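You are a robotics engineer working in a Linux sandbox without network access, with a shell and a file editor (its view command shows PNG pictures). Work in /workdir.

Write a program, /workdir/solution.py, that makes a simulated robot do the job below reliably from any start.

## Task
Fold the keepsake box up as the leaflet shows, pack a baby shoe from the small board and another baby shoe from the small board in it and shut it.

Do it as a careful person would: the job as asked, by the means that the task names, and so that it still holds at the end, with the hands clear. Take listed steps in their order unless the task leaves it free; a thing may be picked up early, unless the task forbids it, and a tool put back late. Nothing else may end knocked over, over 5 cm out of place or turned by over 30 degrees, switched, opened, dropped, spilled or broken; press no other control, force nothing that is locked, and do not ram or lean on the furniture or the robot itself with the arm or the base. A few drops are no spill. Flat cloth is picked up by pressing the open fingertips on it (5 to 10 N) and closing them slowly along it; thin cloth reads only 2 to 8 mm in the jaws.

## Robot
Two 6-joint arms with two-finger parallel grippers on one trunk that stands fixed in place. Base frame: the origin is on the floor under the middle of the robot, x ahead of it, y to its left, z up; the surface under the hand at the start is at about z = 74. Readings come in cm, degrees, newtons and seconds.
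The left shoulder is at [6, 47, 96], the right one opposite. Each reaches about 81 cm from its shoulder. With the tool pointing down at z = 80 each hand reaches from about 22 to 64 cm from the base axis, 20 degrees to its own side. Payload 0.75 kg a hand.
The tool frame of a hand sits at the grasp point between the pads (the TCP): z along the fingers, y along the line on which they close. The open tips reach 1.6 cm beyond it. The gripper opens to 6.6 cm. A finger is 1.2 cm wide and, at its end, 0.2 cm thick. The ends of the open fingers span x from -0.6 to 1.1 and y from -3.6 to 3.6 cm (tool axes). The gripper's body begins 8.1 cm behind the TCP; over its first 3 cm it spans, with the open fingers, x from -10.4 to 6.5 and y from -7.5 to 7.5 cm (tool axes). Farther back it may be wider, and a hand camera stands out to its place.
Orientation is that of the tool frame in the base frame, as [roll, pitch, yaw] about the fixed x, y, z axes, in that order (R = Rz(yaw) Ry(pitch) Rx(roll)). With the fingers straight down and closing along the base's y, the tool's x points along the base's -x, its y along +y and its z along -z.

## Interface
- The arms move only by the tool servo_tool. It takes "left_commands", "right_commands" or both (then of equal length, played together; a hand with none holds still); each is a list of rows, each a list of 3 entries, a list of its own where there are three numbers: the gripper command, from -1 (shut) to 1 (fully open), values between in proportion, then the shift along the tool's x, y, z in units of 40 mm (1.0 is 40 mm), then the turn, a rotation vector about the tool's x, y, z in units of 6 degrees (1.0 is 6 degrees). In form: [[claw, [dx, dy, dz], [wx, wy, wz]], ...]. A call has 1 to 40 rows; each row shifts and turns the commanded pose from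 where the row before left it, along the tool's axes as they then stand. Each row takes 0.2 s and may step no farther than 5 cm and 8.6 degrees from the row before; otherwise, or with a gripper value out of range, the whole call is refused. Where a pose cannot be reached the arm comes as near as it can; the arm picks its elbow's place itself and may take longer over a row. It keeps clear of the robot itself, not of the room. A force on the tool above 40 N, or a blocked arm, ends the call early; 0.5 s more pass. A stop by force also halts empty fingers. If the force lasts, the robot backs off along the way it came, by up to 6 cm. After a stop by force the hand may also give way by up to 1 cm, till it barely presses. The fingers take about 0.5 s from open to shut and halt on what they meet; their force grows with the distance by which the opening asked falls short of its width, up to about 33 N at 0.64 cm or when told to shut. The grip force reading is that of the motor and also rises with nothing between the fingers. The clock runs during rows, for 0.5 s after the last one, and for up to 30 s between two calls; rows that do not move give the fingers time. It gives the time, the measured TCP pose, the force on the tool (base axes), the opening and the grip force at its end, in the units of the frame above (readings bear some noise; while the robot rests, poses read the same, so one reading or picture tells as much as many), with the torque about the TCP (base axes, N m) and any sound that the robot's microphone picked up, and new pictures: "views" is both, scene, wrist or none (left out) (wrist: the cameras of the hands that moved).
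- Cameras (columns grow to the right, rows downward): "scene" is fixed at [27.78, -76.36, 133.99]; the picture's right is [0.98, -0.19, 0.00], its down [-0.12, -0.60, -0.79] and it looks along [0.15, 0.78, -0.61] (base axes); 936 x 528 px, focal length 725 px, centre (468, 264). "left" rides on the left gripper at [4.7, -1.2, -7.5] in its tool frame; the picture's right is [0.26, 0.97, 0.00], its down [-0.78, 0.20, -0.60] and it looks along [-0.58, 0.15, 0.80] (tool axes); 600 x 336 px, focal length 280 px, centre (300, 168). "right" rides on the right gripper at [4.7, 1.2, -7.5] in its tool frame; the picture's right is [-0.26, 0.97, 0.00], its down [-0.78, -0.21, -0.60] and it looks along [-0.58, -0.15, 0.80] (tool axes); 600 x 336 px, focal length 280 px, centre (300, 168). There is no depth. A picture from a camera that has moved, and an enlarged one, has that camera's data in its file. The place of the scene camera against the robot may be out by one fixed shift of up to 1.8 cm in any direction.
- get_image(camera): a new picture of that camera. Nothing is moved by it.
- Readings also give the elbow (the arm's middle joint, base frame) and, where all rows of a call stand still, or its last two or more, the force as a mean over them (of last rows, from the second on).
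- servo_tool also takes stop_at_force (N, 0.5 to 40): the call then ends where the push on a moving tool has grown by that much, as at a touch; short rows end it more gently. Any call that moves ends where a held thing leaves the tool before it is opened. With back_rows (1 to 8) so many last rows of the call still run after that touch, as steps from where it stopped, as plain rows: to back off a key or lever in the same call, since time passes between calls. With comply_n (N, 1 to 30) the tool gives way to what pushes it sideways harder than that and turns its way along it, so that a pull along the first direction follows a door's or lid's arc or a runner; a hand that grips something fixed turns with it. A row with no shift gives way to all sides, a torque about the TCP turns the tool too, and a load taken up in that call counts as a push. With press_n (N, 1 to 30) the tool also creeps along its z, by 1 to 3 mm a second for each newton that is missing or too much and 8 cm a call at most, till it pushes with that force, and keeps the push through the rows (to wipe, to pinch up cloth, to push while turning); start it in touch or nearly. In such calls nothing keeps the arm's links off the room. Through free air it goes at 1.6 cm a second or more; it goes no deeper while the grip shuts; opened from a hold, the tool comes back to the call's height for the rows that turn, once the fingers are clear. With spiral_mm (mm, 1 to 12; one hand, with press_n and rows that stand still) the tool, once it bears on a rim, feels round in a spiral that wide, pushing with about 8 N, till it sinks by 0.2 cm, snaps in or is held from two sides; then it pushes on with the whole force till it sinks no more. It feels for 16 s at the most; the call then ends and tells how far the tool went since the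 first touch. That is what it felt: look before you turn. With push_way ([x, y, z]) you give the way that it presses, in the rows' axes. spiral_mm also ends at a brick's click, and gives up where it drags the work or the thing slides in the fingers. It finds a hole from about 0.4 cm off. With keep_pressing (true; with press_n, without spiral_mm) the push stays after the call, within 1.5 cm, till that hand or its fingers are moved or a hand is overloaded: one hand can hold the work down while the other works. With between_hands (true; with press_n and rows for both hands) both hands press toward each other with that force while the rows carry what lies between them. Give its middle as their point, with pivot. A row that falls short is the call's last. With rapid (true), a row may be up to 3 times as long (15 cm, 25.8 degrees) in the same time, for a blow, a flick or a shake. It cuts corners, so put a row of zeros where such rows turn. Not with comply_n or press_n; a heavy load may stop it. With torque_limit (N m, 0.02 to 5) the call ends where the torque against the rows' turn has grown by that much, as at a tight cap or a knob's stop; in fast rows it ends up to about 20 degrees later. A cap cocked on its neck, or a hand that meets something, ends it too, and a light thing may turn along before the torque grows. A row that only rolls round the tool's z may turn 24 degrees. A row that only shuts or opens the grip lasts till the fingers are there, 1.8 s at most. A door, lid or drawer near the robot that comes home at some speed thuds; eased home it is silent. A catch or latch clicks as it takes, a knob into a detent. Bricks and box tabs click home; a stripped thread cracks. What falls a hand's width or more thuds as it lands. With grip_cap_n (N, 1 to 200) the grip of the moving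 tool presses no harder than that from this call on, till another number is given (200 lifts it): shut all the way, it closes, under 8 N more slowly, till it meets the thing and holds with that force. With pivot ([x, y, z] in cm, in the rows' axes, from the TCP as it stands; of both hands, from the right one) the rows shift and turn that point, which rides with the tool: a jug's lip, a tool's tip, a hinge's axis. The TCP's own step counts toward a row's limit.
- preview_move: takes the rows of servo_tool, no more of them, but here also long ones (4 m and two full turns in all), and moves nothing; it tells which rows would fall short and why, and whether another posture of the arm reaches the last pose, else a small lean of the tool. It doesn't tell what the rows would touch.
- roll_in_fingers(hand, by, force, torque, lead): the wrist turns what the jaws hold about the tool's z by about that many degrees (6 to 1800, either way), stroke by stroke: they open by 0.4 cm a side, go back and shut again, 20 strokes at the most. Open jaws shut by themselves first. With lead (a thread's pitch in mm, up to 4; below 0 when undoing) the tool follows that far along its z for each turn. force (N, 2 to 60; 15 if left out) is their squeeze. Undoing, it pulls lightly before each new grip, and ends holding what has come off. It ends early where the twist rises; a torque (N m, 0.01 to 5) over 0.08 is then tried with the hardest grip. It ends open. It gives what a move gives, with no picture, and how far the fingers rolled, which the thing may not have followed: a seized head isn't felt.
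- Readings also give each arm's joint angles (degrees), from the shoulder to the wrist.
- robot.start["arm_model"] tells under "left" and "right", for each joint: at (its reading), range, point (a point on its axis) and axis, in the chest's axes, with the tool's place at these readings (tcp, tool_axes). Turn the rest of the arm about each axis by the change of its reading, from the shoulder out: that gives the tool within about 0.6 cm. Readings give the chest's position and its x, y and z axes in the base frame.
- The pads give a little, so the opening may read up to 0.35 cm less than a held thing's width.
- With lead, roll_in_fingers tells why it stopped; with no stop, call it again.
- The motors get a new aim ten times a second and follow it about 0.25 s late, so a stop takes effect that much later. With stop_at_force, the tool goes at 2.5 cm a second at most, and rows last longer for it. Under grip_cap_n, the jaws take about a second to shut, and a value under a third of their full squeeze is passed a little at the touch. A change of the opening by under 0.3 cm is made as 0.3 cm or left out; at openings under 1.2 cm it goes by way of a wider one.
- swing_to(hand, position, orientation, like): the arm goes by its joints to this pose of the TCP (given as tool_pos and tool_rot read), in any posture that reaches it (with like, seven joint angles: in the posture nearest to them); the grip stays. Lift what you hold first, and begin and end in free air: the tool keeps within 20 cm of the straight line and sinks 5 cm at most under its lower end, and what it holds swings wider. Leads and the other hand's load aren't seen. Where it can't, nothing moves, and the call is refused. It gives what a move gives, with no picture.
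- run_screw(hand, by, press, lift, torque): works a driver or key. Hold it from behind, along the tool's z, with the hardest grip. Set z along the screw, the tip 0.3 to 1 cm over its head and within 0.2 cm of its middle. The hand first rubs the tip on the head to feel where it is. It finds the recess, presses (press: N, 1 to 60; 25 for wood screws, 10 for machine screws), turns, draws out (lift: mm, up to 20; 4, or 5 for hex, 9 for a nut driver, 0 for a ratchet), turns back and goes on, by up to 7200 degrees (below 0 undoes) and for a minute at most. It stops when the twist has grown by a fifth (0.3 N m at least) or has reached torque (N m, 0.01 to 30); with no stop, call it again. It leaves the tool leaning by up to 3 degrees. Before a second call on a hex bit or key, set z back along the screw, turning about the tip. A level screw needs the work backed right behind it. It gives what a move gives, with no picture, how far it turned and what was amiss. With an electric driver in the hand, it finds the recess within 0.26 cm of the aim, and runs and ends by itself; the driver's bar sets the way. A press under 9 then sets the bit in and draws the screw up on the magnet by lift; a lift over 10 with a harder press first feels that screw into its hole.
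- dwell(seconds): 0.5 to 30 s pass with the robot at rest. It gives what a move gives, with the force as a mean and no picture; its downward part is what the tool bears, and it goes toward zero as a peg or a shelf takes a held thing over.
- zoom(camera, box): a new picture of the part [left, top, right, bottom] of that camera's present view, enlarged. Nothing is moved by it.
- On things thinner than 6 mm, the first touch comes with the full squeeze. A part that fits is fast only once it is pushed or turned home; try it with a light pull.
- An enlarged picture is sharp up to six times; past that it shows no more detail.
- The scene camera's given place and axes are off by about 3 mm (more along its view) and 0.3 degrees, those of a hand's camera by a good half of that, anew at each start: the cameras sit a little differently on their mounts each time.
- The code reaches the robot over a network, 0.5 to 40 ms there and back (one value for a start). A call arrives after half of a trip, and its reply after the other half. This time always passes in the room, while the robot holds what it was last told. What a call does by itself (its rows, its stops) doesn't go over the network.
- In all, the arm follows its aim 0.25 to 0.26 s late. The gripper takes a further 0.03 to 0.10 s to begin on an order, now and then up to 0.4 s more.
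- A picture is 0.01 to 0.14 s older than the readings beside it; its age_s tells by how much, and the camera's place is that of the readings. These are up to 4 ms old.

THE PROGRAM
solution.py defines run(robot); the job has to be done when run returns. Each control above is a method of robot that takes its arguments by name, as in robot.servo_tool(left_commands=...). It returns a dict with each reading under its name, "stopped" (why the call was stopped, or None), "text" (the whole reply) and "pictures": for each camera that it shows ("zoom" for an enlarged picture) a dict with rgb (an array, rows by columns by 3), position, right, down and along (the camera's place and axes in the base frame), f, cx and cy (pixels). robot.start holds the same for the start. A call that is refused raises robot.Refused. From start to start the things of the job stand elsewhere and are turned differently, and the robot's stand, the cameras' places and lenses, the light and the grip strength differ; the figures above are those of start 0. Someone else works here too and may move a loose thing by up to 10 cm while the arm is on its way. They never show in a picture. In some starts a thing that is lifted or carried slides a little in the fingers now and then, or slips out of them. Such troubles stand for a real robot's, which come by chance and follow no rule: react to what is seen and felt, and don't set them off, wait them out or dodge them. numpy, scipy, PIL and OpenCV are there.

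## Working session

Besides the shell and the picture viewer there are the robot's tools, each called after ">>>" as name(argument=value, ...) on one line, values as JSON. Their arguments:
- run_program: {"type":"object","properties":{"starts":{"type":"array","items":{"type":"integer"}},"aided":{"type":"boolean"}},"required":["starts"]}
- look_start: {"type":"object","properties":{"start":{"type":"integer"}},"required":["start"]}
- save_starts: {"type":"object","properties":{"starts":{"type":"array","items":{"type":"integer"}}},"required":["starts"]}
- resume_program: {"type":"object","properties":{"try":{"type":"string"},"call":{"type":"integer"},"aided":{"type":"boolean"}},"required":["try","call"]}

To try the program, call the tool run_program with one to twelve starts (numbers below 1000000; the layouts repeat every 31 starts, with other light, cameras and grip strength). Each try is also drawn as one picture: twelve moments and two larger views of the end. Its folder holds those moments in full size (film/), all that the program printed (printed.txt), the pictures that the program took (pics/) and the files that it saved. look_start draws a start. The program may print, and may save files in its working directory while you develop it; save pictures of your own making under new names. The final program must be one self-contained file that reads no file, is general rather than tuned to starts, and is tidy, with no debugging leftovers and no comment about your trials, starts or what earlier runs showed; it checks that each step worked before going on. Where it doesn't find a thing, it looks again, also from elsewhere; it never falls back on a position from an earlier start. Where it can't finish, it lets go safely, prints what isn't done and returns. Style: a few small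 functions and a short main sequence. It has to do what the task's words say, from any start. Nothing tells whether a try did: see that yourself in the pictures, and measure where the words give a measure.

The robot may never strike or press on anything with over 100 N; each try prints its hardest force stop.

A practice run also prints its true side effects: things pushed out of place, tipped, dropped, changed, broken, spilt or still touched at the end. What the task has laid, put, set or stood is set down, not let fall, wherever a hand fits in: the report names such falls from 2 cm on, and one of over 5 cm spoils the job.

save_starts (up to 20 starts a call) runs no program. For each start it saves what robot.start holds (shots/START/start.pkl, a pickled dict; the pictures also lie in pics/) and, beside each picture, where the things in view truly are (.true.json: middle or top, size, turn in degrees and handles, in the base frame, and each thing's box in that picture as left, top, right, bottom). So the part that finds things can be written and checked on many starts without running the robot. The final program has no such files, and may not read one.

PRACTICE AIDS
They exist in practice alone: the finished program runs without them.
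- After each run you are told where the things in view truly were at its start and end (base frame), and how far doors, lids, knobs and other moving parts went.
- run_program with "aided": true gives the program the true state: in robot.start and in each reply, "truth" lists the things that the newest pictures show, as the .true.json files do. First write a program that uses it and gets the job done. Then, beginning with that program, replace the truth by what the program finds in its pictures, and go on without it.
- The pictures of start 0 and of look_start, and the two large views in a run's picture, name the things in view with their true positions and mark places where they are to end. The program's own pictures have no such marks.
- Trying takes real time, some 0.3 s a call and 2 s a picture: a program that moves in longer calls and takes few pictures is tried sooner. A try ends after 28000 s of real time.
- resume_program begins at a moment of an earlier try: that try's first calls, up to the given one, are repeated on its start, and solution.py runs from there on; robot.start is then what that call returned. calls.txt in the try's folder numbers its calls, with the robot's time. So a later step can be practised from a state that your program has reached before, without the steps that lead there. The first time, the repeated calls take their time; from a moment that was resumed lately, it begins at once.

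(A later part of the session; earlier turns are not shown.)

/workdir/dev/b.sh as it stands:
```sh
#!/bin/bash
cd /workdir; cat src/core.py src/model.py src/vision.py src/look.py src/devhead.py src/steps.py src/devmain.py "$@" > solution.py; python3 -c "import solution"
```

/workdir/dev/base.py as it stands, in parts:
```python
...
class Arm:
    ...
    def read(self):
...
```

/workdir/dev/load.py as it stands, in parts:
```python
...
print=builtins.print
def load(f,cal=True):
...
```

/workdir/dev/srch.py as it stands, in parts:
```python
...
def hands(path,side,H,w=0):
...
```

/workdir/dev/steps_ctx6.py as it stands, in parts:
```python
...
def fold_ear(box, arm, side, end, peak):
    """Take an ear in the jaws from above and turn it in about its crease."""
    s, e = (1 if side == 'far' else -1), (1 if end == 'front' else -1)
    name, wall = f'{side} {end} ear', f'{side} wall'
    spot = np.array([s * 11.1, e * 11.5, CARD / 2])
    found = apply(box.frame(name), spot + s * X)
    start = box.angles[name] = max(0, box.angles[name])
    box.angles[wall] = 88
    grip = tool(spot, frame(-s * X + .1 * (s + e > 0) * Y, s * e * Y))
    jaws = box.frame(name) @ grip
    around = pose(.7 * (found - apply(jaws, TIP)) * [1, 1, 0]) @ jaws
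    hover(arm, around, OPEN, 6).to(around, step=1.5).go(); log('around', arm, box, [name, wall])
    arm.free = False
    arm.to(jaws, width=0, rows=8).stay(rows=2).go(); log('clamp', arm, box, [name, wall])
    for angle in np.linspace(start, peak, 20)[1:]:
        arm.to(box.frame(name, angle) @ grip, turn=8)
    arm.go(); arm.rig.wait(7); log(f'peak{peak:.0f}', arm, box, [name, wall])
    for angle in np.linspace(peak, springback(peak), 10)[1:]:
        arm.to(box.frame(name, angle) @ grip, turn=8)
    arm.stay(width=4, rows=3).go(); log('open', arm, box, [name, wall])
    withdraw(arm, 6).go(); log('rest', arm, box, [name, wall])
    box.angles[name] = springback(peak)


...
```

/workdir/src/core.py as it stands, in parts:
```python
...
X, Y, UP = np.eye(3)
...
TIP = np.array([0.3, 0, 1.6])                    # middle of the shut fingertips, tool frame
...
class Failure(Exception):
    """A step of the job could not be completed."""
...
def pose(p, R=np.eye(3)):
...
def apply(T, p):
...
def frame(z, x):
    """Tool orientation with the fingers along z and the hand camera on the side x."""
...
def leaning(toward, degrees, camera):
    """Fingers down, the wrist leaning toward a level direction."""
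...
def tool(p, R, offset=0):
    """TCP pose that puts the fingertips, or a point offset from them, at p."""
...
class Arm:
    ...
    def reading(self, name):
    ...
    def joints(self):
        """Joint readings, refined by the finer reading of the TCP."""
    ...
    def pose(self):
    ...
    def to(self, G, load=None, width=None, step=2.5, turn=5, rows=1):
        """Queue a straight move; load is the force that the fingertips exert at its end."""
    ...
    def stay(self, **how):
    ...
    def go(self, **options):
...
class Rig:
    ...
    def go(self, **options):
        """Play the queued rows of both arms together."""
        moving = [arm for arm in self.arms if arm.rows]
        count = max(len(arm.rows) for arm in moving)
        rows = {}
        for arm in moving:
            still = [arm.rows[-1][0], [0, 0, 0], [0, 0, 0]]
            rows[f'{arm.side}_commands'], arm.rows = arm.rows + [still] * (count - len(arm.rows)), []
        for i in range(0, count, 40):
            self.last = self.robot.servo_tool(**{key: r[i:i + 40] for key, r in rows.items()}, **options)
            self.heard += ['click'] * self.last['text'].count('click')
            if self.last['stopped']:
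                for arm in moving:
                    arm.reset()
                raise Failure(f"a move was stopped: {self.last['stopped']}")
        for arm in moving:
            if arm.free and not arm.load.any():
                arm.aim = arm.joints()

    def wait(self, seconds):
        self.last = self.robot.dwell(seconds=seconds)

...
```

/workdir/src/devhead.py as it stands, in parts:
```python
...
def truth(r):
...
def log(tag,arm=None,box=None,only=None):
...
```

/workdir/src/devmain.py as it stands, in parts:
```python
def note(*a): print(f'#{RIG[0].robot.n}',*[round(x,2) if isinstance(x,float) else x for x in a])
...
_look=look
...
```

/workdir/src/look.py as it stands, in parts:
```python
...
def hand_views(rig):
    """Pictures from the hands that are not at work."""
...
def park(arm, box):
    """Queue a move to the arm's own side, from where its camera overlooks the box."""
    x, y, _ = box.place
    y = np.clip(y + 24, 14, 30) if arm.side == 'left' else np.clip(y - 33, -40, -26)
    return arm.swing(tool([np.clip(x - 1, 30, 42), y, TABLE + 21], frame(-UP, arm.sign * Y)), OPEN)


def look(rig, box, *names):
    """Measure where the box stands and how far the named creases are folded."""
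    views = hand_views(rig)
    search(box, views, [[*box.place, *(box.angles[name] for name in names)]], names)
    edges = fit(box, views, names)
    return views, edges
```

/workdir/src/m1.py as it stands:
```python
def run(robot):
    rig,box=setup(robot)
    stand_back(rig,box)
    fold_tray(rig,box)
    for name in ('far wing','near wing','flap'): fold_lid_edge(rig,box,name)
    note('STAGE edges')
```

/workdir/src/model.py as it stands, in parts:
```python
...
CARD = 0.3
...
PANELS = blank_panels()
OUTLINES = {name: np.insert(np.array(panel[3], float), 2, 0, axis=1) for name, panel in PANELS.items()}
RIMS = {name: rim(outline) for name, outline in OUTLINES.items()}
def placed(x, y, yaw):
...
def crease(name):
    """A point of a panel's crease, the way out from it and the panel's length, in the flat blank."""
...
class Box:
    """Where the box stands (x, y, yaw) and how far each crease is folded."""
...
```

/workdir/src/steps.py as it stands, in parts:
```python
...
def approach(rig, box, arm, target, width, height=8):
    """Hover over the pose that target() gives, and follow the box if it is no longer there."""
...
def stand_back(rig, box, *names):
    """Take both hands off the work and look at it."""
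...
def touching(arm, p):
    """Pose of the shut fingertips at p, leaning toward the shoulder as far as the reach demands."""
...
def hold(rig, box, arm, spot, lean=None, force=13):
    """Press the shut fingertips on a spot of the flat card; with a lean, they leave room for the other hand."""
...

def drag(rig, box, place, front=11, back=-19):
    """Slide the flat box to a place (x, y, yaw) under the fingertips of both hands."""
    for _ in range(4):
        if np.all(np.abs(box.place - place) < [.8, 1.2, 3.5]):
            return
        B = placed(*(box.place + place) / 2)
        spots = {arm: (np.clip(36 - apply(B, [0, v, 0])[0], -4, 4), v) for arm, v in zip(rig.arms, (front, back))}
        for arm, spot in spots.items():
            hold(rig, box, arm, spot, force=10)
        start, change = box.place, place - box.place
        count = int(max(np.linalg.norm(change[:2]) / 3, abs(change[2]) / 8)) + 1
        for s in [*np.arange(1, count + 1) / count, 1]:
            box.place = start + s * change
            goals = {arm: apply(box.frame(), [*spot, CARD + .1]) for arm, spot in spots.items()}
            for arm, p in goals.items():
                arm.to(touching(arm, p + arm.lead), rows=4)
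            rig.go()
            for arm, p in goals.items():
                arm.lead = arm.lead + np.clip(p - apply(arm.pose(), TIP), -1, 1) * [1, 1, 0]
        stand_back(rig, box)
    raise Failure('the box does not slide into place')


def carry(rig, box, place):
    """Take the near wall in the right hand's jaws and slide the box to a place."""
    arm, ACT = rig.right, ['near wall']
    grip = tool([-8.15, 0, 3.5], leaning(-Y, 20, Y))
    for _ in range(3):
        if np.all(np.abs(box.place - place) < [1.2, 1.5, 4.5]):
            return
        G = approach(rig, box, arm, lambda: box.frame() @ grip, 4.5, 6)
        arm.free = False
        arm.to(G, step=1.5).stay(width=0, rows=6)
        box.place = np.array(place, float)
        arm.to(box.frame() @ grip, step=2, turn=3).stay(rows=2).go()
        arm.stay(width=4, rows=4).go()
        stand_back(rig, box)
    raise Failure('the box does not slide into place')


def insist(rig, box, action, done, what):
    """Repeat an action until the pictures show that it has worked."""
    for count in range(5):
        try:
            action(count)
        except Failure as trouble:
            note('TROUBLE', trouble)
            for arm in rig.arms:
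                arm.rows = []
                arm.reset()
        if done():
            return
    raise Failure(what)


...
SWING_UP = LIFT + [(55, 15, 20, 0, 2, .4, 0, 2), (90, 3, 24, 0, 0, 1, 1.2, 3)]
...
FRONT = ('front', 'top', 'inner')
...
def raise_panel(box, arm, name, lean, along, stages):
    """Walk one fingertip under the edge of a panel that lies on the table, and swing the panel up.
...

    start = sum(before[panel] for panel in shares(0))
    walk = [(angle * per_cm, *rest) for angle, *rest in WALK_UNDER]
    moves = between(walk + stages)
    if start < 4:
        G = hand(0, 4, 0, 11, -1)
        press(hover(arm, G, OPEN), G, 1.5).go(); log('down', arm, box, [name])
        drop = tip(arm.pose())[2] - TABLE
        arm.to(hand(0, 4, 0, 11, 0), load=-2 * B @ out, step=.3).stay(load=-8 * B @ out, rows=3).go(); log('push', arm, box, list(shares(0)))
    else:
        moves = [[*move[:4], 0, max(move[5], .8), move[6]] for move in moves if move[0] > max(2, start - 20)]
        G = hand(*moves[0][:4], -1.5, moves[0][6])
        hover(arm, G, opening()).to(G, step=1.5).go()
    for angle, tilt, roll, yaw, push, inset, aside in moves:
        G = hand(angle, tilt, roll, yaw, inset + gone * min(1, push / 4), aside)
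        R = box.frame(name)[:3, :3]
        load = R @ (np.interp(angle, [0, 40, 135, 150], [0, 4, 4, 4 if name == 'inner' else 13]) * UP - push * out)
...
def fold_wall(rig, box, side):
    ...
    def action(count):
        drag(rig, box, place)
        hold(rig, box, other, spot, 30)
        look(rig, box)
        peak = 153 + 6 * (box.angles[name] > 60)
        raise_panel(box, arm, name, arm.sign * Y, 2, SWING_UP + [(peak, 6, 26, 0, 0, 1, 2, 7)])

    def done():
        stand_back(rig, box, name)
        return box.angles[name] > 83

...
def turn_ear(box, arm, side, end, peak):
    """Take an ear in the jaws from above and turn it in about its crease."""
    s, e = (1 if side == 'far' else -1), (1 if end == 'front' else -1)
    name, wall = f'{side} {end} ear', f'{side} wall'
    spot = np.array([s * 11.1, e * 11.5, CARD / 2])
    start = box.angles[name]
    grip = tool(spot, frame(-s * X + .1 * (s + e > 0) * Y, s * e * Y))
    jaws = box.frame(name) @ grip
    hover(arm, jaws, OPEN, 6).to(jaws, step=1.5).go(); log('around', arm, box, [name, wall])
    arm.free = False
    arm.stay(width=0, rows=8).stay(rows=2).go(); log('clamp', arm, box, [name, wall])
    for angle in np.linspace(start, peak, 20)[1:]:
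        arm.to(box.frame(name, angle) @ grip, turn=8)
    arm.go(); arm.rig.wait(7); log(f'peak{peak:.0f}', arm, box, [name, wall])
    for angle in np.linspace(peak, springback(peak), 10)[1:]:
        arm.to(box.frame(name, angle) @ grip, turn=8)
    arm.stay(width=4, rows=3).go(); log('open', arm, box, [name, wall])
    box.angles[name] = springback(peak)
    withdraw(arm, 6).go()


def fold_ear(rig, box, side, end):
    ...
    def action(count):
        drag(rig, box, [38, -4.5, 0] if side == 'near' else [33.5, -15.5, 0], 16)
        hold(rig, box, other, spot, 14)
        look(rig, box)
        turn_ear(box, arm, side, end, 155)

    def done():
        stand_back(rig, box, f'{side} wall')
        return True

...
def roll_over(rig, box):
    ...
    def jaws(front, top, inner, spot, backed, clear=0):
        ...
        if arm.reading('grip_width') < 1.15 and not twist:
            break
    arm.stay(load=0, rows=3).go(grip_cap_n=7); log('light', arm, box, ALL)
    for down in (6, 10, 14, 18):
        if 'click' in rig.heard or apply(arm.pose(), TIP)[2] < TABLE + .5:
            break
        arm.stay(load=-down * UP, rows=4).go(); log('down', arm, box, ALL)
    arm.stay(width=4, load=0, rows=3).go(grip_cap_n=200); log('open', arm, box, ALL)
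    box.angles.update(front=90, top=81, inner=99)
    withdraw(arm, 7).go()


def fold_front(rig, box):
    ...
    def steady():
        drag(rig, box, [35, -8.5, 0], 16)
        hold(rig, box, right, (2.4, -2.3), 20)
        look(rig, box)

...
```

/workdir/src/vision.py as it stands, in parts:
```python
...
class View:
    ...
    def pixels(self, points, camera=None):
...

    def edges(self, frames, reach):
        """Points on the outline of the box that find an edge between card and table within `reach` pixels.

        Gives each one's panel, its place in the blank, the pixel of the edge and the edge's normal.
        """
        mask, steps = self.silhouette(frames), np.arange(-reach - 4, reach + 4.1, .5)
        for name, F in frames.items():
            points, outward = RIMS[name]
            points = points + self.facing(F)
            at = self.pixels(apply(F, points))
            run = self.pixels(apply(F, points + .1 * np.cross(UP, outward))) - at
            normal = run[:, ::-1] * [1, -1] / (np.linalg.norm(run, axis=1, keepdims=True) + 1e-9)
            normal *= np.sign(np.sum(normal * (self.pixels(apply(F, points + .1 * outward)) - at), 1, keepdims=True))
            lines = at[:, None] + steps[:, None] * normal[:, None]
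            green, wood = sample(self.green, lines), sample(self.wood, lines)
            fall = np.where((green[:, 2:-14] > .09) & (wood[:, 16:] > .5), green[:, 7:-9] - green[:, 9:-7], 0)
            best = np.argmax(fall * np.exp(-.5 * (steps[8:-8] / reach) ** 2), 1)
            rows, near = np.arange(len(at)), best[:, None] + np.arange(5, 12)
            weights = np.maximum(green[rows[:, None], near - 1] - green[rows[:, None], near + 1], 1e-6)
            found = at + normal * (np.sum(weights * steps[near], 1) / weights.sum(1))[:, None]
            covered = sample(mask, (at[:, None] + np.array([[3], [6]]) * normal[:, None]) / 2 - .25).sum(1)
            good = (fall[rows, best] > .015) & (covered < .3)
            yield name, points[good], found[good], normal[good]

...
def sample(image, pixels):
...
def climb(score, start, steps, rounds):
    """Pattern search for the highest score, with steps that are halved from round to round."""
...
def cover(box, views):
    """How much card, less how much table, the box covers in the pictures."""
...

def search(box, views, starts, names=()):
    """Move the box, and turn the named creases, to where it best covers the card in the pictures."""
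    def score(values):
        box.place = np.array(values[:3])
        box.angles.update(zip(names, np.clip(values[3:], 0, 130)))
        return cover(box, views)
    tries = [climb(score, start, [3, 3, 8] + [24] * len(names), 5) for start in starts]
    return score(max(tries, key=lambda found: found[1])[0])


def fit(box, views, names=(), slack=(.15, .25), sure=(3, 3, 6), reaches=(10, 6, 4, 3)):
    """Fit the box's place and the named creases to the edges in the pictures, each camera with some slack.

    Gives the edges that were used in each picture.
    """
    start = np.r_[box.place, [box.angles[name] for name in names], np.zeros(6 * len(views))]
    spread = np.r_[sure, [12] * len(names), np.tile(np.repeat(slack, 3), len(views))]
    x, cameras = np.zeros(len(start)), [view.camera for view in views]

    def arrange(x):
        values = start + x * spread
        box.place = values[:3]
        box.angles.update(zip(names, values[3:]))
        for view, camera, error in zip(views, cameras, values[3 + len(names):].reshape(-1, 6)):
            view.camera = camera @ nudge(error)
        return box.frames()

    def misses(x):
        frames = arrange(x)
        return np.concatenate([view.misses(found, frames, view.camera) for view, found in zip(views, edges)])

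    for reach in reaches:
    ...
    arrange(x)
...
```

View /workdir/tmp/a.png

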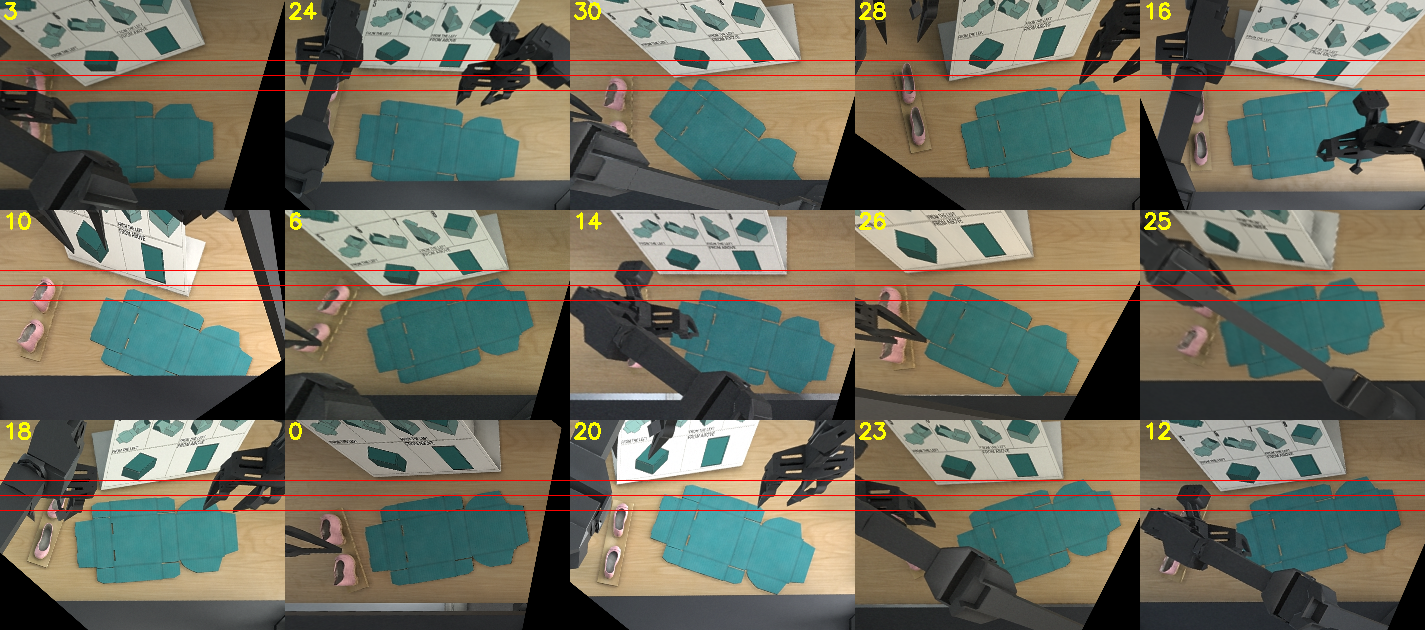

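```bash
cd /workdir; python3 - <<'E'
p='src/core.py'; s=open(p).read()
s=s.replace('''        """Play the queued rows of both arms together."""''','''        """Play the queued rows of both arms together; False if they ended because a held thing left the jaws."""''')
s=s.replace('''                raise Failure(f"a move was stopped: {self.last['stopped']}")
''','''                if 'left the tool' in self.last['stopped']:
                    return False
                raise Failure(f"a move was stopped: {self.last['stopped']}")
''')
s=s.replace('''                arm.aim = arm.joints()

''','''                arm.aim = arm.joints()
        return True

''')
open(p,'w').write(s)

p='src/vision.py'; s=open(p).read()
s=s.replace('''            at = self.pixels(apply(F, points))
            run = self.pixels(apply(F, points + .1 * np.cross(UP, outward))) - at
            normal = run[:, ::-1] * [1, -1] / (np.linalg.norm(run, axis=1, keepdims=True) + 1e-9)
            normal *= np.sign(np.sum(normal * (self.pixels(apply(F, points + .1 * outward)) - at), 1, keepdims=True))
''','''            at, normal = self.across(F, points, outward)
''')
s=s.replace('''    def edges(self, frames, reach):''','''    def across(self, F, points, outward):
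        """Pixels of points on a panel's outline, and the way across the outline at each."""
        at = self.pixels(apply(F, points))
        run = self.pixels(apply(F, points + .1 * np.cross(UP, outward))) - at
        normal = run[:, ::-1] * [1, -1] / (np.linalg.norm(run, axis=1, keepdims=True) + 1e-9)
        return at, normal * np.sign(np.sum(normal * (self.pixels(apply(F, points + .1 * outward)) - at), 1, keepdims=True))

    def cut_edge(self, name, F):
        """How plainly the brown cut edge of a panel shows against the card behind it."""
        points, outward = RIMS[name]
        at, normal = self.across(F, points + CARD / 2 * UP, outward)
        before, on, after = sample(self.green, at + np.array([-3.5, 0, 3.5])[:, None, None] * normal)
        beside = np.minimum(before, after)
        seen = np.sum(outward @ F[:3, :3].T * (self.camera[:3, 3] - apply(F, points)), 1) > 0
        return np.sum(np.clip(beside - on, 0, .1) * (seen & (beside > .09) & (outward @ crease(name)[1] > -.5)))

    def edges(self, frames, reach):''')
s=s.replace('''def search(box, views, starts, names=()):
    """Move the box, and turn the named creases, to where it best covers the card in the pictures."""
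    def score(values):
        box.place = np.array(values[:3])
        box.angles.update(zip(names, np.clip(values[3:], 0, 130)))
        return cover(box, views)
    tries = [climb(score, start, [3, 3, 8] + [24] * len(names), 5) for start in starts]
    return score(max(tries, key=lambda found: found[1])[0])
''','''def search(box, views, starts, names=()):
    """Move the box, and turn the named creases, to where it best covers the card in the pictures."""
    def score(values):
        box.place = np.array(values[:3])
        box.angles.update(zip(names, np.clip(values[3:], 0, 130)))
        return cover(box, views)
    tries = [climb(score, start, [3, 3, 8] + [24] * len(names), 5) for start in starts]
    return score(max(tries, key=lambda found: found[1])[0])


def sweep(box, views, name):
    """Turn one crease through its whole range to the angle that the pictures show."""
    expected = box.angles[name]

    def score(angle):
        box.angles[name] = angle
        edge = sum(view.cut_edge(name, box.frame(name)) for view in views) if 'ear' in name else 0
        return cover(box, views) + 150 * edge - .4 * abs(angle - expected)
    score(max(np.arange(-40 if 'ear' in name else 0, 126, 3.), key=score))
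''')
s=s.replace("[12] * len(names)","[8] * len(names)")
open(p,'w').write(s)

p='src/look.py'; s=open(p).read()
i=s.index("def look(")
s=s[:i]+'''def look(rig, box, *names):
    """Measure where the box stands and how far its creases are folded; the named ones have just been worked on."""
    views = hand_views(rig)
    search(box, views, [box.place])
    for name in names:
        sweep(box, views, name)
    loose = [name for name in names if 'ear' not in name]
    search(box, views, [[*box.place, *(box.angles[name] for name in loose)]], loose)
    raised = [name for name, angle in box.angles.items()
              if (angle < 30 < box.angles[PANELS[name][0]] if 'ear' in name else angle > 3)]
    edges = fit(box, views, raised)
    for name in set(names) - set(loose):
        sweep(box, views, name)
    return views, edges
'''
s=s.replace("np.clip(x - 1, 30, 42)","np.clip(x - 4, 29, 42)")
open(p,'w').write(s)

p='src/steps.py'; s=open(p).read()
a=s.index("def drag("); b=s.index("def insist(")
s=s[:a]+'''def drag(rig, box, place):
    """Slide the flat box to a place under the fingertips of both hands."""
    halfway = placed(*(box.place + place) / 2)
    for arm, v in zip(rig.arms, (11, -19)):
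        hold(rig, box, arm, (np.clip(36 - apply(halfway, v * Y)[0], -4, 4), v), force=9)
    spots = [apply(np.linalg.inv(box.frame()) @ arm.pose(), TIP)[:2] for arm in rig.arms]
    start, change = box.place, place - box.place
    count = int(max(np.linalg.norm(change[:2]) / 3, abs(change[2]) / 8)) + 1
    for share in np.arange(1, count + 5) / count:
        box.place = start + min(share, 1) * change
        goals = [apply(box.frame(), [*spot, CARD + .1]) for spot in spots]
        for arm, p in zip(rig.arms, goals):
            arm.to(touching(arm, p + arm.lead), rows=4)
        rig.go()
        misses = [(p - apply(arm.pose(), TIP)) * [1, 1, 0] for arm, p in zip(rig.arms, goals)]
        note('drag', *misses, *[np.array(a.reading('ft_force')) for a in rig.arms], truth(rig.last).get('place'))
        if share >= 1 and np.abs(misses).max() < .3:
            break
        for arm, miss in zip(rig.arms, misses):
            arm.lead = np.clip(arm.lead + .8 * miss, -2.2, 2.2)


def carry(rig, box, place):
    """Take the near wall in the right hand's jaws and slide the box to a place."""
    arm, ACT = rig.right, ['near wall', 'near back ear', 'near front ear']
    grip = tool([-8.15, 0, 3.5], leaning(-Y, 20, Y))
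    G = approach(rig, box, arm, lambda: box.frame() @ grip, 4.5, 6)
    arm.to(G, step=1.5).go()
    arm.free = False
    arm.to(G, width=0, rows=6)
    box.place = place
    arm.to(box.frame() @ grip, step=2, turn=3).stay(rows=2).go()
    arm.stay(width=4, rows=4).go()


def move_box(rig, box, place):
    """Bring the box to the place (x, y, yaw) at which the next step is within reach."""
    for count in range(5):
        if np.all(np.abs(box.place - place) < np.array([.8, 1.2, 3.5]) * (1 + count / 4)):
            return
        (carry if box.angles['near wall'] > 70 else drag)(rig, box, np.array(place, float))
        stand_back(rig, box)
    raise Failure('the box does not slide into place')


'''+s[b:]
s=s.replace("drag(rig, box, place)\n        hold","move_box(rig, box, place)\n        hold").replace("drag(rig, box, [38, -4.5, 0] if side == 'near' else [33.5, -15.5, 0], 16)","move_box(rig, box, [38, -4.5, 0] if side == 'near' else [33.5, -15.5, 0])").replace("drag(rig, box, [35, -8.5, 0], 16)","move_box(rig, box, [35, -8.5, 0])").replace("        carry(rig, box, place)\n","        move_box(rig, box, place)\n")
s=s.replace("arm.stay(width=0, rows=8).stay(rows=2).go(); log('clamp'","arm.to(jaws, width=0, rows=8).stay(rows=2).go(); log('clamp'")
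s=s.replace("""        stand_back(rig, box, f'{side} wall')
        return True""","""        stand_back(rig, box, name)
        return box.angles[name] > 76""")
s=s.replace("load=-2 * B @ out, step=.3).stay(load=-8 * B @ out, rows=3)","load=-2 * B @ out - 2 * UP, step=.3).stay(load=-8 * B @ out - 2 * UP, rows=3)")
open(p,'w').write(s)
E
dev/b.sh src/m1.py; python3 dev/fake.py 0 2>&1 | cut -c1-200 | grep -vE "(near|far) wall$|back ear$"
cat > tmp/r2.py <<'E'
sys_path=__import__('sys').path.insert(0,'/workdir/dev')
from load import *
for f in sorted(glob.glob(sys.argv[1]+'/look*.pkl')):
    D,rig,views=load(f); box=Box(D['pred'][0]); box.angles.update(D['pred'][1]); t=D['truth']
    if len(sys.argv)>2 and not D['names']: continue
    S.hand_views=lambda rig: views
    names=list(D['names'])+[n for n in box.angles if 'ear' in n and box.angles[n]>50 and n not in D['names']]
    t0=time.time(); S._look(rig,box,*names)
    print(f[-8:-4],box.place-t['place'],f'{time.time()-t0:.1f}s',*[f"{''.join(w[0] for w in n.split())}:{a:.0f}({t[n]:.0f})" for n,a in box.angles.items() if n in t and max(abs(a),abs(t[n]))>3])
E
python3 tmp/r2.py runs/058_start0 1
```

```text
!! 169 raise_panel:850<curl:993<fold_front:1008 left finger1 in shoe zone y=17.5 z=77.5
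!! 302 hold:725<fold_lid_edge:1028 left phantom 34 q[ 59.  60.  59.  11.  30. 161.] at [ 38. -10.  75.]
!! 353 carry:760<move_box:768<fold_lid_edge:1028 right finger-1 near stand x=18.9 z=82.8
!! 354 stand_back:702<move_box:769<fold_lid_edge:1028 right finger-1 near stand x=18.9 z=82.8
calls 396 time 849.5999999999971 #400 STAGE edgesTraceback (most recent call last):
  File "/workdir/tmp/r2.py", line 8, in <module>
    t0=time.time(); S._look(rig,box,*names)
                    ~~~~~~~^^^^^^^^^^^^^^^^
  File "/workdir/solution.py", line 619, in look
    if (angle < 30 < box.angles[PANELS[name][0]] if 'ear' in name else angle > 3)]
                     ~~~~~~~~~~^^^^^^^^^^^^^^^^^
KeyError: 'base'
```

```bash
cd /workdir; sed -i "s/'ear' in name/name in EARS/g; s/'ear' not in name/name not in EARS/g" src/vision.py src/look.py; python3 - <<'E'
p='src/model.py'; s=open(p).read()
s=s.replace("OUTLINES = {","EARS = [name for name in PANELS if name.endswith(' ear')]\nOUTLINES = {")
open(p,'w').write(s)
E
sed -i "s/'ear' in n and/n in EARS and/" tmp/r2.py; dev/b.sh src/m1.py; python3 tmp/r2.py runs/058_start0 1
```

```text
0110 [ 0.1 -0.  -0.2] 0.2s fw:87(87) ffe:-13(-13) fbe:-13(-13)
0124 [ 0.1 -0.1 -0.1] 0.2s fw:87(87) ffe:-13(-13) fbe:-13(-13)
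0195 [ 0.1 -0.1 -0.2] 0.2s fw:87(86) ffe:-13(-13) fbe:1(-13) nw:89(89) nfe:-2(-25) nbe:3(-25)
0252 [ 0.2 -0.1 -0.4] 0.2s fw:85(86) ffe:-13(-13) fbe:-12(-13) nw:89(88) nfe:2(-24) nbe:3(-24)
0270 [ 0.2 -0.  -0.4] 0.4s fw:85(86) ffe:-13(-13) fbe:-13(-13) nw:89(88) nfe:95(90) nbe:3(-24)
0304 [ 0.2 -0.1 -0.6] 0.4s fw:73(74) ffe:83(81) fbe:-12(-13) nw:88(88) nfe:95(90) nbe:8(-24)
0322 [ 0.2 -0.1 -0.5] 0.6s fw:71(71) ffe:83(81) fbe:92(88) nw:89(88) nfe:95(90) nbe:6(-24)
0352 [ 0.2 -0.1 -0.1] 0.6s fw:71(71) ffe:80(81) fbe:89(88) nw:89(88) nfe:92(90) nbe:6(-24)
0409 [ 0.2 -0.1 -0.2] 0.6s f:50(50) t:35(33) fw:85(86) ffe:86(84) fbe:89(88) nw:89(88) nfe:92(90) nbe:5(-24)
0499 [ 0.3  0.4 -0.8] 0.6s f:88(51) t:95(54) i:40(15) fw:86(87) fw:98(98) ffe:80(85) fbe:95(87) nw:89(89) nfe:83(89) nbe:6(-24)
0566 [ 0.2  0.5 -0.4] 0.6s f:90(51) t:95(54) i:40(15) fw:85(87) fw:97(98) ffe:83(85) fbe:89(87) nw:89(88) nw:73(92) nfe:86(89) nbe:2(-24)
0626 [0.4 0.6 0.1] 0.6s f:83(50) t:95(54) i:40(15) f:50(52) fw:86(87) fw:98(98) ffe:80(85) fbe:92(87) nw:89(89) nw:100(92) nfe:86(89) nbe:-2(-24)
```

```bash
cd /workdir; python3 - <<'E'
p='src/steps.py'; s=open(p).read()
s=s.replace("""        raise_panel(box, arm, name, arm.sign * Y, 2, SWING_UP + [(peak, 6, 26, 0, 0, 1, 2, 7)])
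""","""        raise_panel(box, arm, name, arm.sign * Y, 2, SWING_UP + [(peak, 6, 26, 0, 0, 1, 2, 7)])
        box.angles.update({ear: -18 for ear in EARS if ear.startswith(side)})
""")
s=s.replace("""    box.angles.update(front=90, top=81, inner=99)
""","""    box.angles.update(zip(FRONT, (90, 81, 99) if 'click' in rig.heard or FAKE else (60, 70, 30)))
""")
s=s.replace("""        stand_back(rig, box)
        return True
""","""        stand_back(rig, box, *FRONT)
        return box.angles['front'] > 84 and box.angles['top'] + box.angles['inner'] > 150
""")
open(p,'w').write(s)
E
dev/b.sh src/m1.py; python3 dev/fake.py 4 2>&1 | cut -c1-200 | grep -vE "(near|far) wall$|back ear$"
```

```text
!! 170 raise_panel:851<curl:995<fold_front:1010 left finger1 in shoe zone y=17.5 z=77.5
!! 303 hold:726<fold_lid_edge:1030 left phantom 34 q[ 59.  60.  59.  11.  30. 161.] at [ 38. -10.  75.]
!! 354 carry:761<move_box:769<fold_lid_edge:1030 right finger-1 near stand x=18.9 z=82.8
!! 355 stand_back:703<move_box:770<fold_lid_edge:1030 right finger-1 near stand x=18.9 z=82.8
calls 397 time 853.2999999999971 #401 STAGE edges
```

>>> run_program(starts=[4,13], aided=true)

```text
start 4: the program ran to its end; ended at 1182 s after 709 calls; force stops 0; side effects: none; picture: runs/059_start4/film.png
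truly, at the start (base frame, cm): keepsake box middle [44.6, -1.7, 74.1], turned 179.0 degrees; baby shoe middle [49.6, 30.5, 76.2], turned 64.0 degrees; keepsake box inside top [44.6, -1.9, 74.3], turned 179.0 degrees; baby shoe middle [36.8, 36.2, 76.2], turned 69.0 degrees; keepsake box right side middle [33.6, -1.5, 74.1], turned to -0.0 degrees (shut 90.0, open 0.0); keepsake box right back ear middle [33.5, -12.3, 74.1], turned to 0.0 degrees (shut 90.0, open 0.0); keepsake box back wall middle [44.4, -12.6, 74.1], turned to -0.0 degrees (shut 90.0, open 0.0); keepsake box right front ear middle [33.8, 9.2, 74.1], turned to -0.0 degrees (shut 90.0, open 0.0); keepsake box right lid wing middle [34.4, -23.2, 74.1], turned to 0.0 degrees (shut 90.0, open 0.0); keepsake box front wall middle [44.7, 9.2, 74.1], turned to -0.0 degrees (shut 90.0, open 0.0); keepsake box lid middle [44.3, -23.0, 74.1], turned to 0.0 degrees (shut 90.0, open 0.0); small board middle [43.2, 33.3, 74.2], turned 66.0 degrees; keepsake box wall top middle [44.8, 12.3, 74.1], turned to -0.0 degrees (shut 90.0, open 0.0); keepsake box left side middle [55.5, -1.8, 74.1], turned to -0.0 degrees (shut 90.0, open 0.0); keepsake box left back ear middle [55.3, -12.6, 74.1], turned to 0.0 degrees (shut 90.0, open 0.0); keepsake box inner wall middle [44.8, 15.4, 74.1], turned to -0.0 degrees (shut 90.0, open 0.0)
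truly, at the end (base frame, cm): keepsake box middle [32.4, 6.6, 74.2], turned -172.0 degrees; baby shoe middle [49.6, 30.5, 76.2], turned 64.0 degrees; keepsake box inside top [32.4, 6.4, 74.3], turned -172.0 degrees; baby shoe middle [36.8, 36.2, 76.2], turned 69.0 degrees; keepsake box lid flap middle [36.8, -23.4, 76.0], turned to 52.6 degrees (shut 90.0, open 0.0); keepsake box right lid wing middle [28.0, -15.9, 76.3], turned to 92.8 degrees (shut 90.0, open 0.0); keepsake box wall top middle [31.2, 14.4, 79.7], turned to 85.4 degrees (shut 90.0, open 0.0); keepsake box front wall middle [31.2, 14.7, 76.9], turned to 89.5 degrees (shut 90.0, open 0.0); keepsake box inner wall middle [31.3, 14.0, 77.0], turned to 93.8 degrees (shut 90.0, open 0.0); keepsake box lid middle [35.5, -14.5, 74.1], turned to 0.0 degrees (shut 90.0, open 0.0); small board middle [43.2, 33.3, 74.2], turned 66.0 degrees; keepsake box left lid wing middle [42.8, -13.8, 76.3], turned to 98.4 degrees (shut 90.0, open 0.0); keepsake box right back ear middle [28.3, -1.9, 76.9], turned to 89.2 degrees (shut 90.0, open 0.0); keepsake box right side middle [24.3, 5.4, 76.9], turned to 89.6 degrees (shut 90.0, open 0.0); keepsake box left side middle [40.5, 7.8, 76.9], turned to 89.6 degrees (shut 90.0, open 0.0); keepsake box back wall middle [34.0, -4.2, 74.2], turned to -0.0 degrees (shut 90.0, open 0.0)
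truly, parts that move: keepsake box right side turns from 90 (shut) to 0 (open) degrees: -0 at the start, -0 to 149.9 on the way, 89.6 at the end; keepsake box right back ear turns from 90 (shut) to 0 (open) degrees: 0 at the start, -38.8 to 152.6 on the way, 89.2 at the end; keepsake box back wall turns from 90 (shut) to 0 (open) degrees: -0 at the start, -0.9 to 0.4 on the way, -0 at the end; keepsake box right front ear turns from 90 (shut) to 0 (open) degrees: -0 at the start, -38.9 to 152.1 on the way, 89.6 at the end; keepsake box right lid wing turns from 90 (shut) to 0 (open) degrees: 0 at the start, 0 to 159.8 on the way, 92.8 at the end; keepsake box front wall turns from 90 (shut) to 0 (open) degrees: -0 at the start, -0.2 to 90.6 on the way, 89.5 at the end; keepsake box lid turns from 90 (shut) to 0 (open) degrees: 0 at the start, -0.1 to 0.1 on the way, 0 at the end; keepsake box wall top turns from 90 (shut) to 0 (open) degrees: -0 at the start, -0.1 to 97.9 on the way, 85.4 at the end

start 13: the program ran to its end; ended at 1095 s after 633 calls; force stops 1, the hardest at 40 N; side effects: none; picture: runs/059_start13/film.png
truly, at the start (base frame, cm): keepsake box middle [42.4, -11.6, 74.1], turned 144.0 degrees; baby shoe middle [32.0, 22.4, 76.2], turned -82.0 degrees; keepsake box inside top [42.3, -11.7, 74.3], turned 144.0 degrees; baby shoe middle [45.8, 24.8, 76.2], turned -77.0 degrees; keepsake box right side middle [33.5, -5.2, 74.1], turned to -0.0 degrees (shut 90.0, open 0.0); small board middle [38.9, 23.7, 74.2], turned -80.0 degrees; keepsake box right back ear middle [27.2, -13.9, 74.1], turned to 0.0 degrees (shut 90.0, open 0.0); keepsake box right front ear middle [39.9, 3.5, 74.1], turned to -0.0 degrees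 (shut 90.0, open 0.0); keepsake box back wall middle [36.0, -20.4, 74.1], turned to -0.0 degrees (shut 90.0, open 0.0); keepsake box right lid wing middle [21.7, -23.3, 74.1], turned to 0.0 degrees (shut 90.0, open 0.0); keepsake box front wall middle [48.8, -2.7, 74.1], turned to -0.0 degrees (shut 90.0, open 0.0); keepsake box wall top middle [50.6, -0.3, 74.1], turned to -0.0 degrees (shut 90.0, open 0.0); keepsake box lid middle [29.8, -28.8, 74.1], turned to 0.0 degrees (shut 90.0, open 0.0); keepsake box inner wall middle [52.4, 2.2, 74.1], turned to -0.0 degrees (shut 90.0, open 0.0); keepsake box left side middle [51.2, -18.0, 74.1], turned to -0.0 degrees (shut 90.0, open 0.0); keepsake box left back ear middle [44.9, -26.7, 74.1], turned to 0.0 degrees (shut 90.0, open 0.0)
truly, at the end (base frame, cm): keepsake box middle [31.8, 6.6, 74.2], turned -172.0 degrees; baby shoe middle [32.0, 22.4, 76.2], turned -82.0 degrees; keepsake box inside top [31.8, 6.4, 74.3], turned -172.0 degrees; baby shoe middle [45.8, 24.8, 76.2], turned -77.0 degrees; keepsake box lid flap middle [36.2, -23.4, 76.0], turned to 53.7 degrees (shut 90.0, open 0.0); keepsake box wall top middle [30.7, 14.4, 79.7], turned to 81.2 degrees (shut 90.0, open 0.0); keepsake box right lid wing middle [27.5, -15.9, 76.3], turned to 92.6 degrees (shut 90.0, open 0.0); keepsake box front wall middle [30.6, 14.7, 76.9], turned to 89.6 degrees (shut 90.0, open 0.0); keepsake box inner wall middle [30.7, 14.0, 77.0], turned to 97.9 degrees (shut 90.0, open 0.0); small board middle [38.9, 23.7, 74.2], turned -80.0 degrees; keepsake box lid middle [34.9, -14.5, 74.1], turned to 0.0 degrees (shut 90.0, open 0.0); keepsake box left lid wing middle [42.2, -13.8, 76.2], turned to 99.9 degrees (shut 90.0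, open 0.0); keepsake box left side middle [39.9, 7.8, 76.9], turned to 90.1 degrees (shut 90.0, open 0.0); keepsake box right side middle [23.7, 5.4, 76.9], turned to 89.4 degrees (shut 90.0, open 0.0); keepsake box right back ear middle [27.8, -1.9, 76.9], turned to 89.9 degrees (shut 90.0, open 0.0); keepsake box back wall middle [33.4, -4.2, 74.2], turned to -0.0 degrees (shut 90.0, open 0.0)
truly, parts that move: keepsake box right side turns from 90 (shut) to 0 (open) degrees: -0 at the start, -0.1 to 148.6 on the way, 89.4 at the end; keepsake box right back ear turns from 90 (shut) to 0 (open) degrees: 0 at the start, -34 to 153.6 on the way, 89.9 at the end; keepsake box right front ear turns from 90 (shut) to 0 (open) degrees: -0 at the start, -34.1 to 148.6 on the way, 89.6 at the end; keepsake box back wall turns from 90 (shut) to 0 (open) degrees: -0 at the start, -1.7 to 0.3 on the way, -0 at the end; keepsake box right lid wing turns from 90 (shut) to 0 (open) degrees: 0 at the start, 0 to 161.5 on the way, 92.6 at the end; keepsake box front wall turns from 90 (shut) to 0 (open) degrees: -0 at the start, -2.5 to 90.5 on the way, 89.6 at the end; keepsake box wall top turns from 90 (shut) to 0 (open) degrees: -0 at the start, -0.1 to 98.1 on the way, 81.2 at the end; keepsake box lid turns from 90 (shut) to 0 (open) degrees: 0 at the start, -0.2 to 0.2 on the way, 0 at the end
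```

```bash
cd /workdir; cat > dev/t.sh <<'E'
#!/bin/bash
# t.sh run-prefix regex width
cd /workdir; for d in runs/$1*; do echo "== $d"; grep -E "${2:-TROUBLE|LOST|STOP|SOUND|STAGE|SHORT|Not done|>|peak}" $d/log.txt | sed -E 's/ moved \[[^]]*\]//; s/look (stand_back|approach|action|steady|latch)/L/; s/stopped in row//' | cut -c1-${3:-170}; tail -3 $d/printed.txt | cut -c1-200; done
E
chmod +x dev/t.sh; dev/t.sh 059
```

```text
== runs/059_start13
#109 peak153 lead-1.20 miss0.56 [ 0.4 -4.2  2.7] F[-1.6 -0.1  7.1] w6.58 fw=157 [34.9, -9.4, -7.0]
#114 L [153, 209] [35.  -9.3 -6.7] err [0.1 0.1 0.3] far wall:91>92(91)
STOP 123  4 (right hand): the force on the tool passed its limit at 40 N (the readings are from after the stop); the commanded pose is now the me
#123 TROUBLE a move was stopped:  4 (right hand): the force on the tool passed its limit at 40 N (the readings are from after the stop); the commanded pose is now the mea
#127 L [163, 203] [38.2 -9.3 -9. ] err [0.1 0.  0. ] near wall:0>0(0)
#194 peak153 lead0.11 miss-0.10 [-0.8  4.   3.4] F[-1.1 -3.5  9. ] w6.6 nw=148 [41.6, -8.6, -16.0]
#200 L [175, 201] [ 41.5  -8.5 -16. ] err [ 0.1  0.1 -0. ] near wall:91>88(87)
#200 STAGE sides
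#222 peak155 [-6.7 -4.   3.1] F[3.1 6.3 0. ] w0.2 nbe=154 nw=86 [38.2, -4.8, -1.0]
#229 L [168, 229] [38.3 -4.7 -0.1] err [ 0.1  0.1 -0.1] near back ear:92>95(91)
#240 peak155 [-6.3  5.1  3.1] F[-3.7  9.2  6.5] w0.23 nfe=149 nw=88 [38.3, -4.9, -1.0]
#247 L [175, 228] [38.5 -4.8 -0.6] err [0.2 0.1 0.4] near front ear:92>89(88)
#269 peak155 [6.3 5.7 3.6] F[-1.1  4.5 -0.5] w0.47 tilt=2 ffe=141 fw=84 [33.3, -15.2, 0.0]
#276 L [185, 175] [ 32.7 -15.2  -1.9] err [ 0.2 -0.   0.1] far front ear:92>83(83)
#298 peak155 [ 6.5 -3.8  3.3] F[-3.2  1.2  0.9] w0.2 fbe=152 fw=83 [33.3, -15.4, -1.0]
#305 L [176, 185] [ 33.5 -15.4  -0.8] err [ 0.2 -0.   0.2] far back ear:92>92(90)
#305 STAGE ears
#367 peak178 lead-0.45 miss0.08 [-3.3  2.   7.2] F[ 1.6 -1.6  4.4] w3.93 inner=12 top=80 front=85 [34.9, -8.9, 0.0]
#373 L [160, 214] [35.  -8.8  0.1] err [0.1 0.  0.1] front:46>50(50) top:44>40(39)
STOP 392  2 (left hand): the held thing left the tool; the commanded pose is now the measured one
STOP 393  2 (left hand): the held thing left the tool; the commanded pose is now the measured one
SOUND 400 heard: click, click
#407 L [180, 234] [35.6 -9.4  0.5] err [0.2 0.1 0.5] front:90>89(90) top:81>81(81) inner:99>99(98) !far front ear:83(90) !far back ear:92(85)
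#407 STAGE front
#469 peak160 lead-1.20 miss0.66 [  0.9 -23.8   1.7] F[-1.7 -0.1  3.6] w6.54 fwg=168 [33.4, 6.6, -2.0]
#475 L [182, 213] [33.3  6.6 -1.4] err [-0.1 -0.   0.6] far wing:96>101(100) !far front ear:83(90) !far back ear:92(85)
#537 peak160 lead-0.62 miss-0.16 [ -1.1 -24.    2.4] F[-2.7 -1.4  1.1] w6.6 nwg=155 [32.4, 5.5, 21.0]
#543 L [199, 240] [32.5  5.6 21.6] err [0.2 0.  0.6] near wing:96>69(91) !far front ear:83(90) !far back ear:92(85)
#566 peak160 lead-0.82 miss-0.09 [ -1.2 -23.8   2.3] F[ 0.   0.1 -0.1] w6.59 nwg=155 [32.3, 5.6, 21.0]
#572 L [205, 242] [32.5  5.7 21.6] err [0.2 0.  0.6] near wing:96>98(93) !far front ear:83(90) !far back ear:92(85)
#627 peak95 lead-0.36 miss-0.03 [ -0.8 -27.    4.4] F[ 2.2 -1.  -3.1] w3.9 flap=93 [31.8, 6.6, 8.0]
#633 L [185, 205] [31.9  6.7  8.7] err [0.1 0.1 0.7] flap:53>55(54) !far front ear:83(90) !far back ear:92(85)
#633 STAGE edges
== runs/059_start4
#123 peak153 lead-0.62 miss0.12 [ 0.7 -4.3  2.9] F[5.2 1.7 2.6] w6.6 fw=151 [35.1, -9.0, -2.0]
#129 L [173, 212] [35.1 -8.8 -2.3] err [ 0.   0.2 -0.3] far wall:91>89(89)
#211 peak153 lead-0.36 miss-0.03 [-0.9  4.2  2.9] F[-1.2 -3.   6.1] w6.6 nw=148 [40.5, -8.1, -13.0]
#217 L [153, 208] [ 40.3  -8.  -12.7] err [-0.1  0.2  0.3] near wall:91>88(87)
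#217 STAGE sides
#239 peak155 [-6.6 -4.2  3. ] F[ 1.3  3.1 -0.7] w0.19 nbe=153 nw=87 [38.4, -4.8, 0.0]
#246 L [176, 232] [38.4 -4.7  0.4] err [-0.   0.2 -0.6] near back ear:92>86(90)
#257 peak155 [-6.4  4.3  3. ] F[-1.9  2.8  2.2] w0.2 nfe=152 nw=88 [38.4, -4.8, 0.0]
#264 L [174, 215] [38.4 -4.6  0.4] err [0.  0.2 0.4] near front ear:92>92(90)
#286 peak155 [6.6 5.2 3.3] F[-2.9  1.   1.4] w0.34 ffe=147 fw=83 [33.9, -15.4, 2.0]
#293 L [201, 178] [ 33.6 -15.3   0.9] err [-0.   0.1 -0.1] far front ear:92>86(87)
#304 peak155 [ 6.6 -4.   3.1] F[-5.7 -0.8  3.7] w0.22 fbe=151 fw=82 [33.7, -15.4, 1.0]
#311 L [196, 194] [ 33.6 -15.2   1. ] err [-0.1  0.1 -0. ] far back ear:92>92(89)
#311 STAGE ears
#373 peak178 lead-0.79 miss0.24 [-3.3  2.   6.7] F[ 0.7 -0.6  3. ] w3.96 inner=12 top=81 front=88 [35.4, -8.9, 0.0]
#379 L [162, 209] [35.4 -8.8 -0. ] err [-0.   0.1 -0. ] front:46>48(50) top:44>43(41)
STOP 398  2 (left hand): the held thing left the tool; the commanded pose is now the measured one
STOP 399  2 (left hand): the held thing left the tool; the commanded pose is now the measured one
SOUND 405 heard: click, click
#412 L [177, 255] [35.8 -9.3  1. ] err [-0.1  0.1 -0. ] front:90>84(90) top:81>62(81) inner:99>102(98)
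#443 L [213, 269] [35.7 -9.3  1.2] err [-0.1  0.2  0.2] front:60>86(90) top:70>66(83) inner:30>22(96)
#477 L [185, 277] [35.8 -9.3  1.2] err [-0.1  0.1  0.2] front:60>87(90) top:70>64(85) inner:30>37(94)
#512 L [182, 248] [35.8 -9.2  1.3] err [-0.1  0.2  0.3] front:60>85(90) top:70>93(85) inner:30>60(94)
#512 STAGE front
#574 peak160 lead-1.20 miss0.55 [  1.  -23.9   1.8] F[-2.1 -0.8  2.9] w6.55 fwg=166 [33.9, 6.6, -2.0]
#580 L [183, 232] [33.8  6.8 -1.9] err [-0.1  0.2  0.1] far wing:96>99(99) !top:96(85) !inner:60(94)
#642 peak160 lead-0.65 miss-0.07 [ -1.2 -24.    2.2] F[-2.5 -1.1  0.4] w6.59 nwg=157 [32.8, 5.3, 22.0]
#648 L [209, 242] [33.1  5.6 22. ] err [ 0.3  0.3 -0. ] near wing:96>99(93) !top:101(85) !inner:60(94)
#703 peak95 lead-0.17 miss-0.10 [ -0.9 -27.1   4.4] F[ 0.1 -1.7 -2.5] w3.91 flap=91 [32.4, 6.6, 8.0]
#709 L [155, 230] [32.4  7.   8.2] err [-0.   0.4  0.2] flap:53>53(53) !top:105(85) !inner:60(94)
#709 STAGE edges
```

```bash
cd /workdir; grep -E "drag" runs/059_start13/log.txt | cut -c1-150 | head -24; python3 dev/show.py true runs/059_start4/look0412.pkl runs/059_start13/look0543.pkl
```

```text
#32 drag [-1.  -0.3 -0. ] [ 0.6 -0.5  0. ] [ 5.5 -4.2  4.4] [-5.2  1.8 12.8] [42.1, -11.4, -34.0]
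#33 drag [-0.5 -0.3 -0. ] [ 0.2 -0.1  0. ] [ 5.  -3.4  3.2] [-7.2  1.  14.8] [41.5, -11.2, -29.0]
#34 drag [ 0.   0.1 -0. ] [-0.1  0.   0. ] [ 5.6 -3.6  1.9] [-6.3 -0.5 13.9] [40.7, -10.7, -23.0]
#35 drag [-0.1 -0.1 -0. ] [0.1 0.3 0. ] [ 5.  -2.1  3.5] [-6.9 -1.6 15.9] [39.8, -10.1, -18.0]
#36 drag [-0.2 -0.1 -0. ] [0.  0.4 0. ] [ 4.9 -2.   2.9] [-9.3 -4.1 19.3] [39.5, -9.5, -14.0]
#37 drag [ 0.1 -0.1 -0. ] [-0.1  0.3  0. ] [ 3.5 -0.8  3.3] [-8.3 -5.4 19.8] [39.4, -9.4, -13.0]
#38 drag [ 0.1 -0.1 -0. ] [-0.1  0.3  0. ] [1.3 2.5 5. ] [-9.5 -7.1 21.9] [39.4, -9.3, -13.0]
#39 drag [ 0.1 -0.1 -0. ] [-0.1  0.3  0. ] [-1.8 10.1 16.8] [ -8.4 -10.   20.3] [39.4, -9.3, -13.0]
#40 drag [ 0.1 -0.1 -0. ] [-0.1  0.4  0. ] [-3.6 13.8 17.9] [ -8.5 -10.4  21.6] [39.4, -9.3, -13.0]
#52 drag [-1.3 -0.3 -0. ] [0.3 0.1 0. ] [ 3.9 -2.   4.6] [ 1.9  2.1 -0.2] [38.2, -9.1, -10.0]
#53 drag [-0.4 -0.2 -0. ] [0.1 0.1 0. ] [ 5.  -2.4  5. ] [-2.6 -1.5  4.5] [35.6, -9.1, -5.0]
#54 drag [-0.2 -0.2 -0. ] [0.1 0.  0. ] [ 4.6 -0.9  5. ] [-4.5 -2.7  9.2] [35.5, -9.1, -5.0]
#122 drag [ 1.7  0.8 -0. ] [0.7 0.7 0. ] [-9.8  9.  20. ] [-8.3 -7.6 18.7] [36.3, -9.5, -8.0]
#135 drag [ 1.8  0.9 -0. ] [0.6 1.  0. ] [-9.7  5.9 18.2] [-10.2 -11.6  22.9] [39.0, -9.2, -10.0]
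#136 drag [ 0.3  0.5 -0. ] [-0.3  0.6  0. ] [-9.4  5.5 17.5] [ -8.5 -10.7  21.4] [40.3, -8.9, -11.0]
#137 drag [-0.4  0.  -0. ] [-0.5  0.   0. ] [-1.2 -3.5  6.8] [-2.8 -7.7 15.4] [40.8, -8.4, -12.0]
#138 drag [-0.5 -0.3 -0. ] [-0.2 -0.6  0. ] [ 0.3 -3.8  4.8] [ 4.5 -0.7  3.2] [40.8, -8.1, -12.0]
#139 drag [-0.5 -0.3 -0. ] [-0.  -0.6  0. ] [ 2.4 -4.   3.8] [4.5 2.6 1.7] [40.8, -8.1, -13.0]
```

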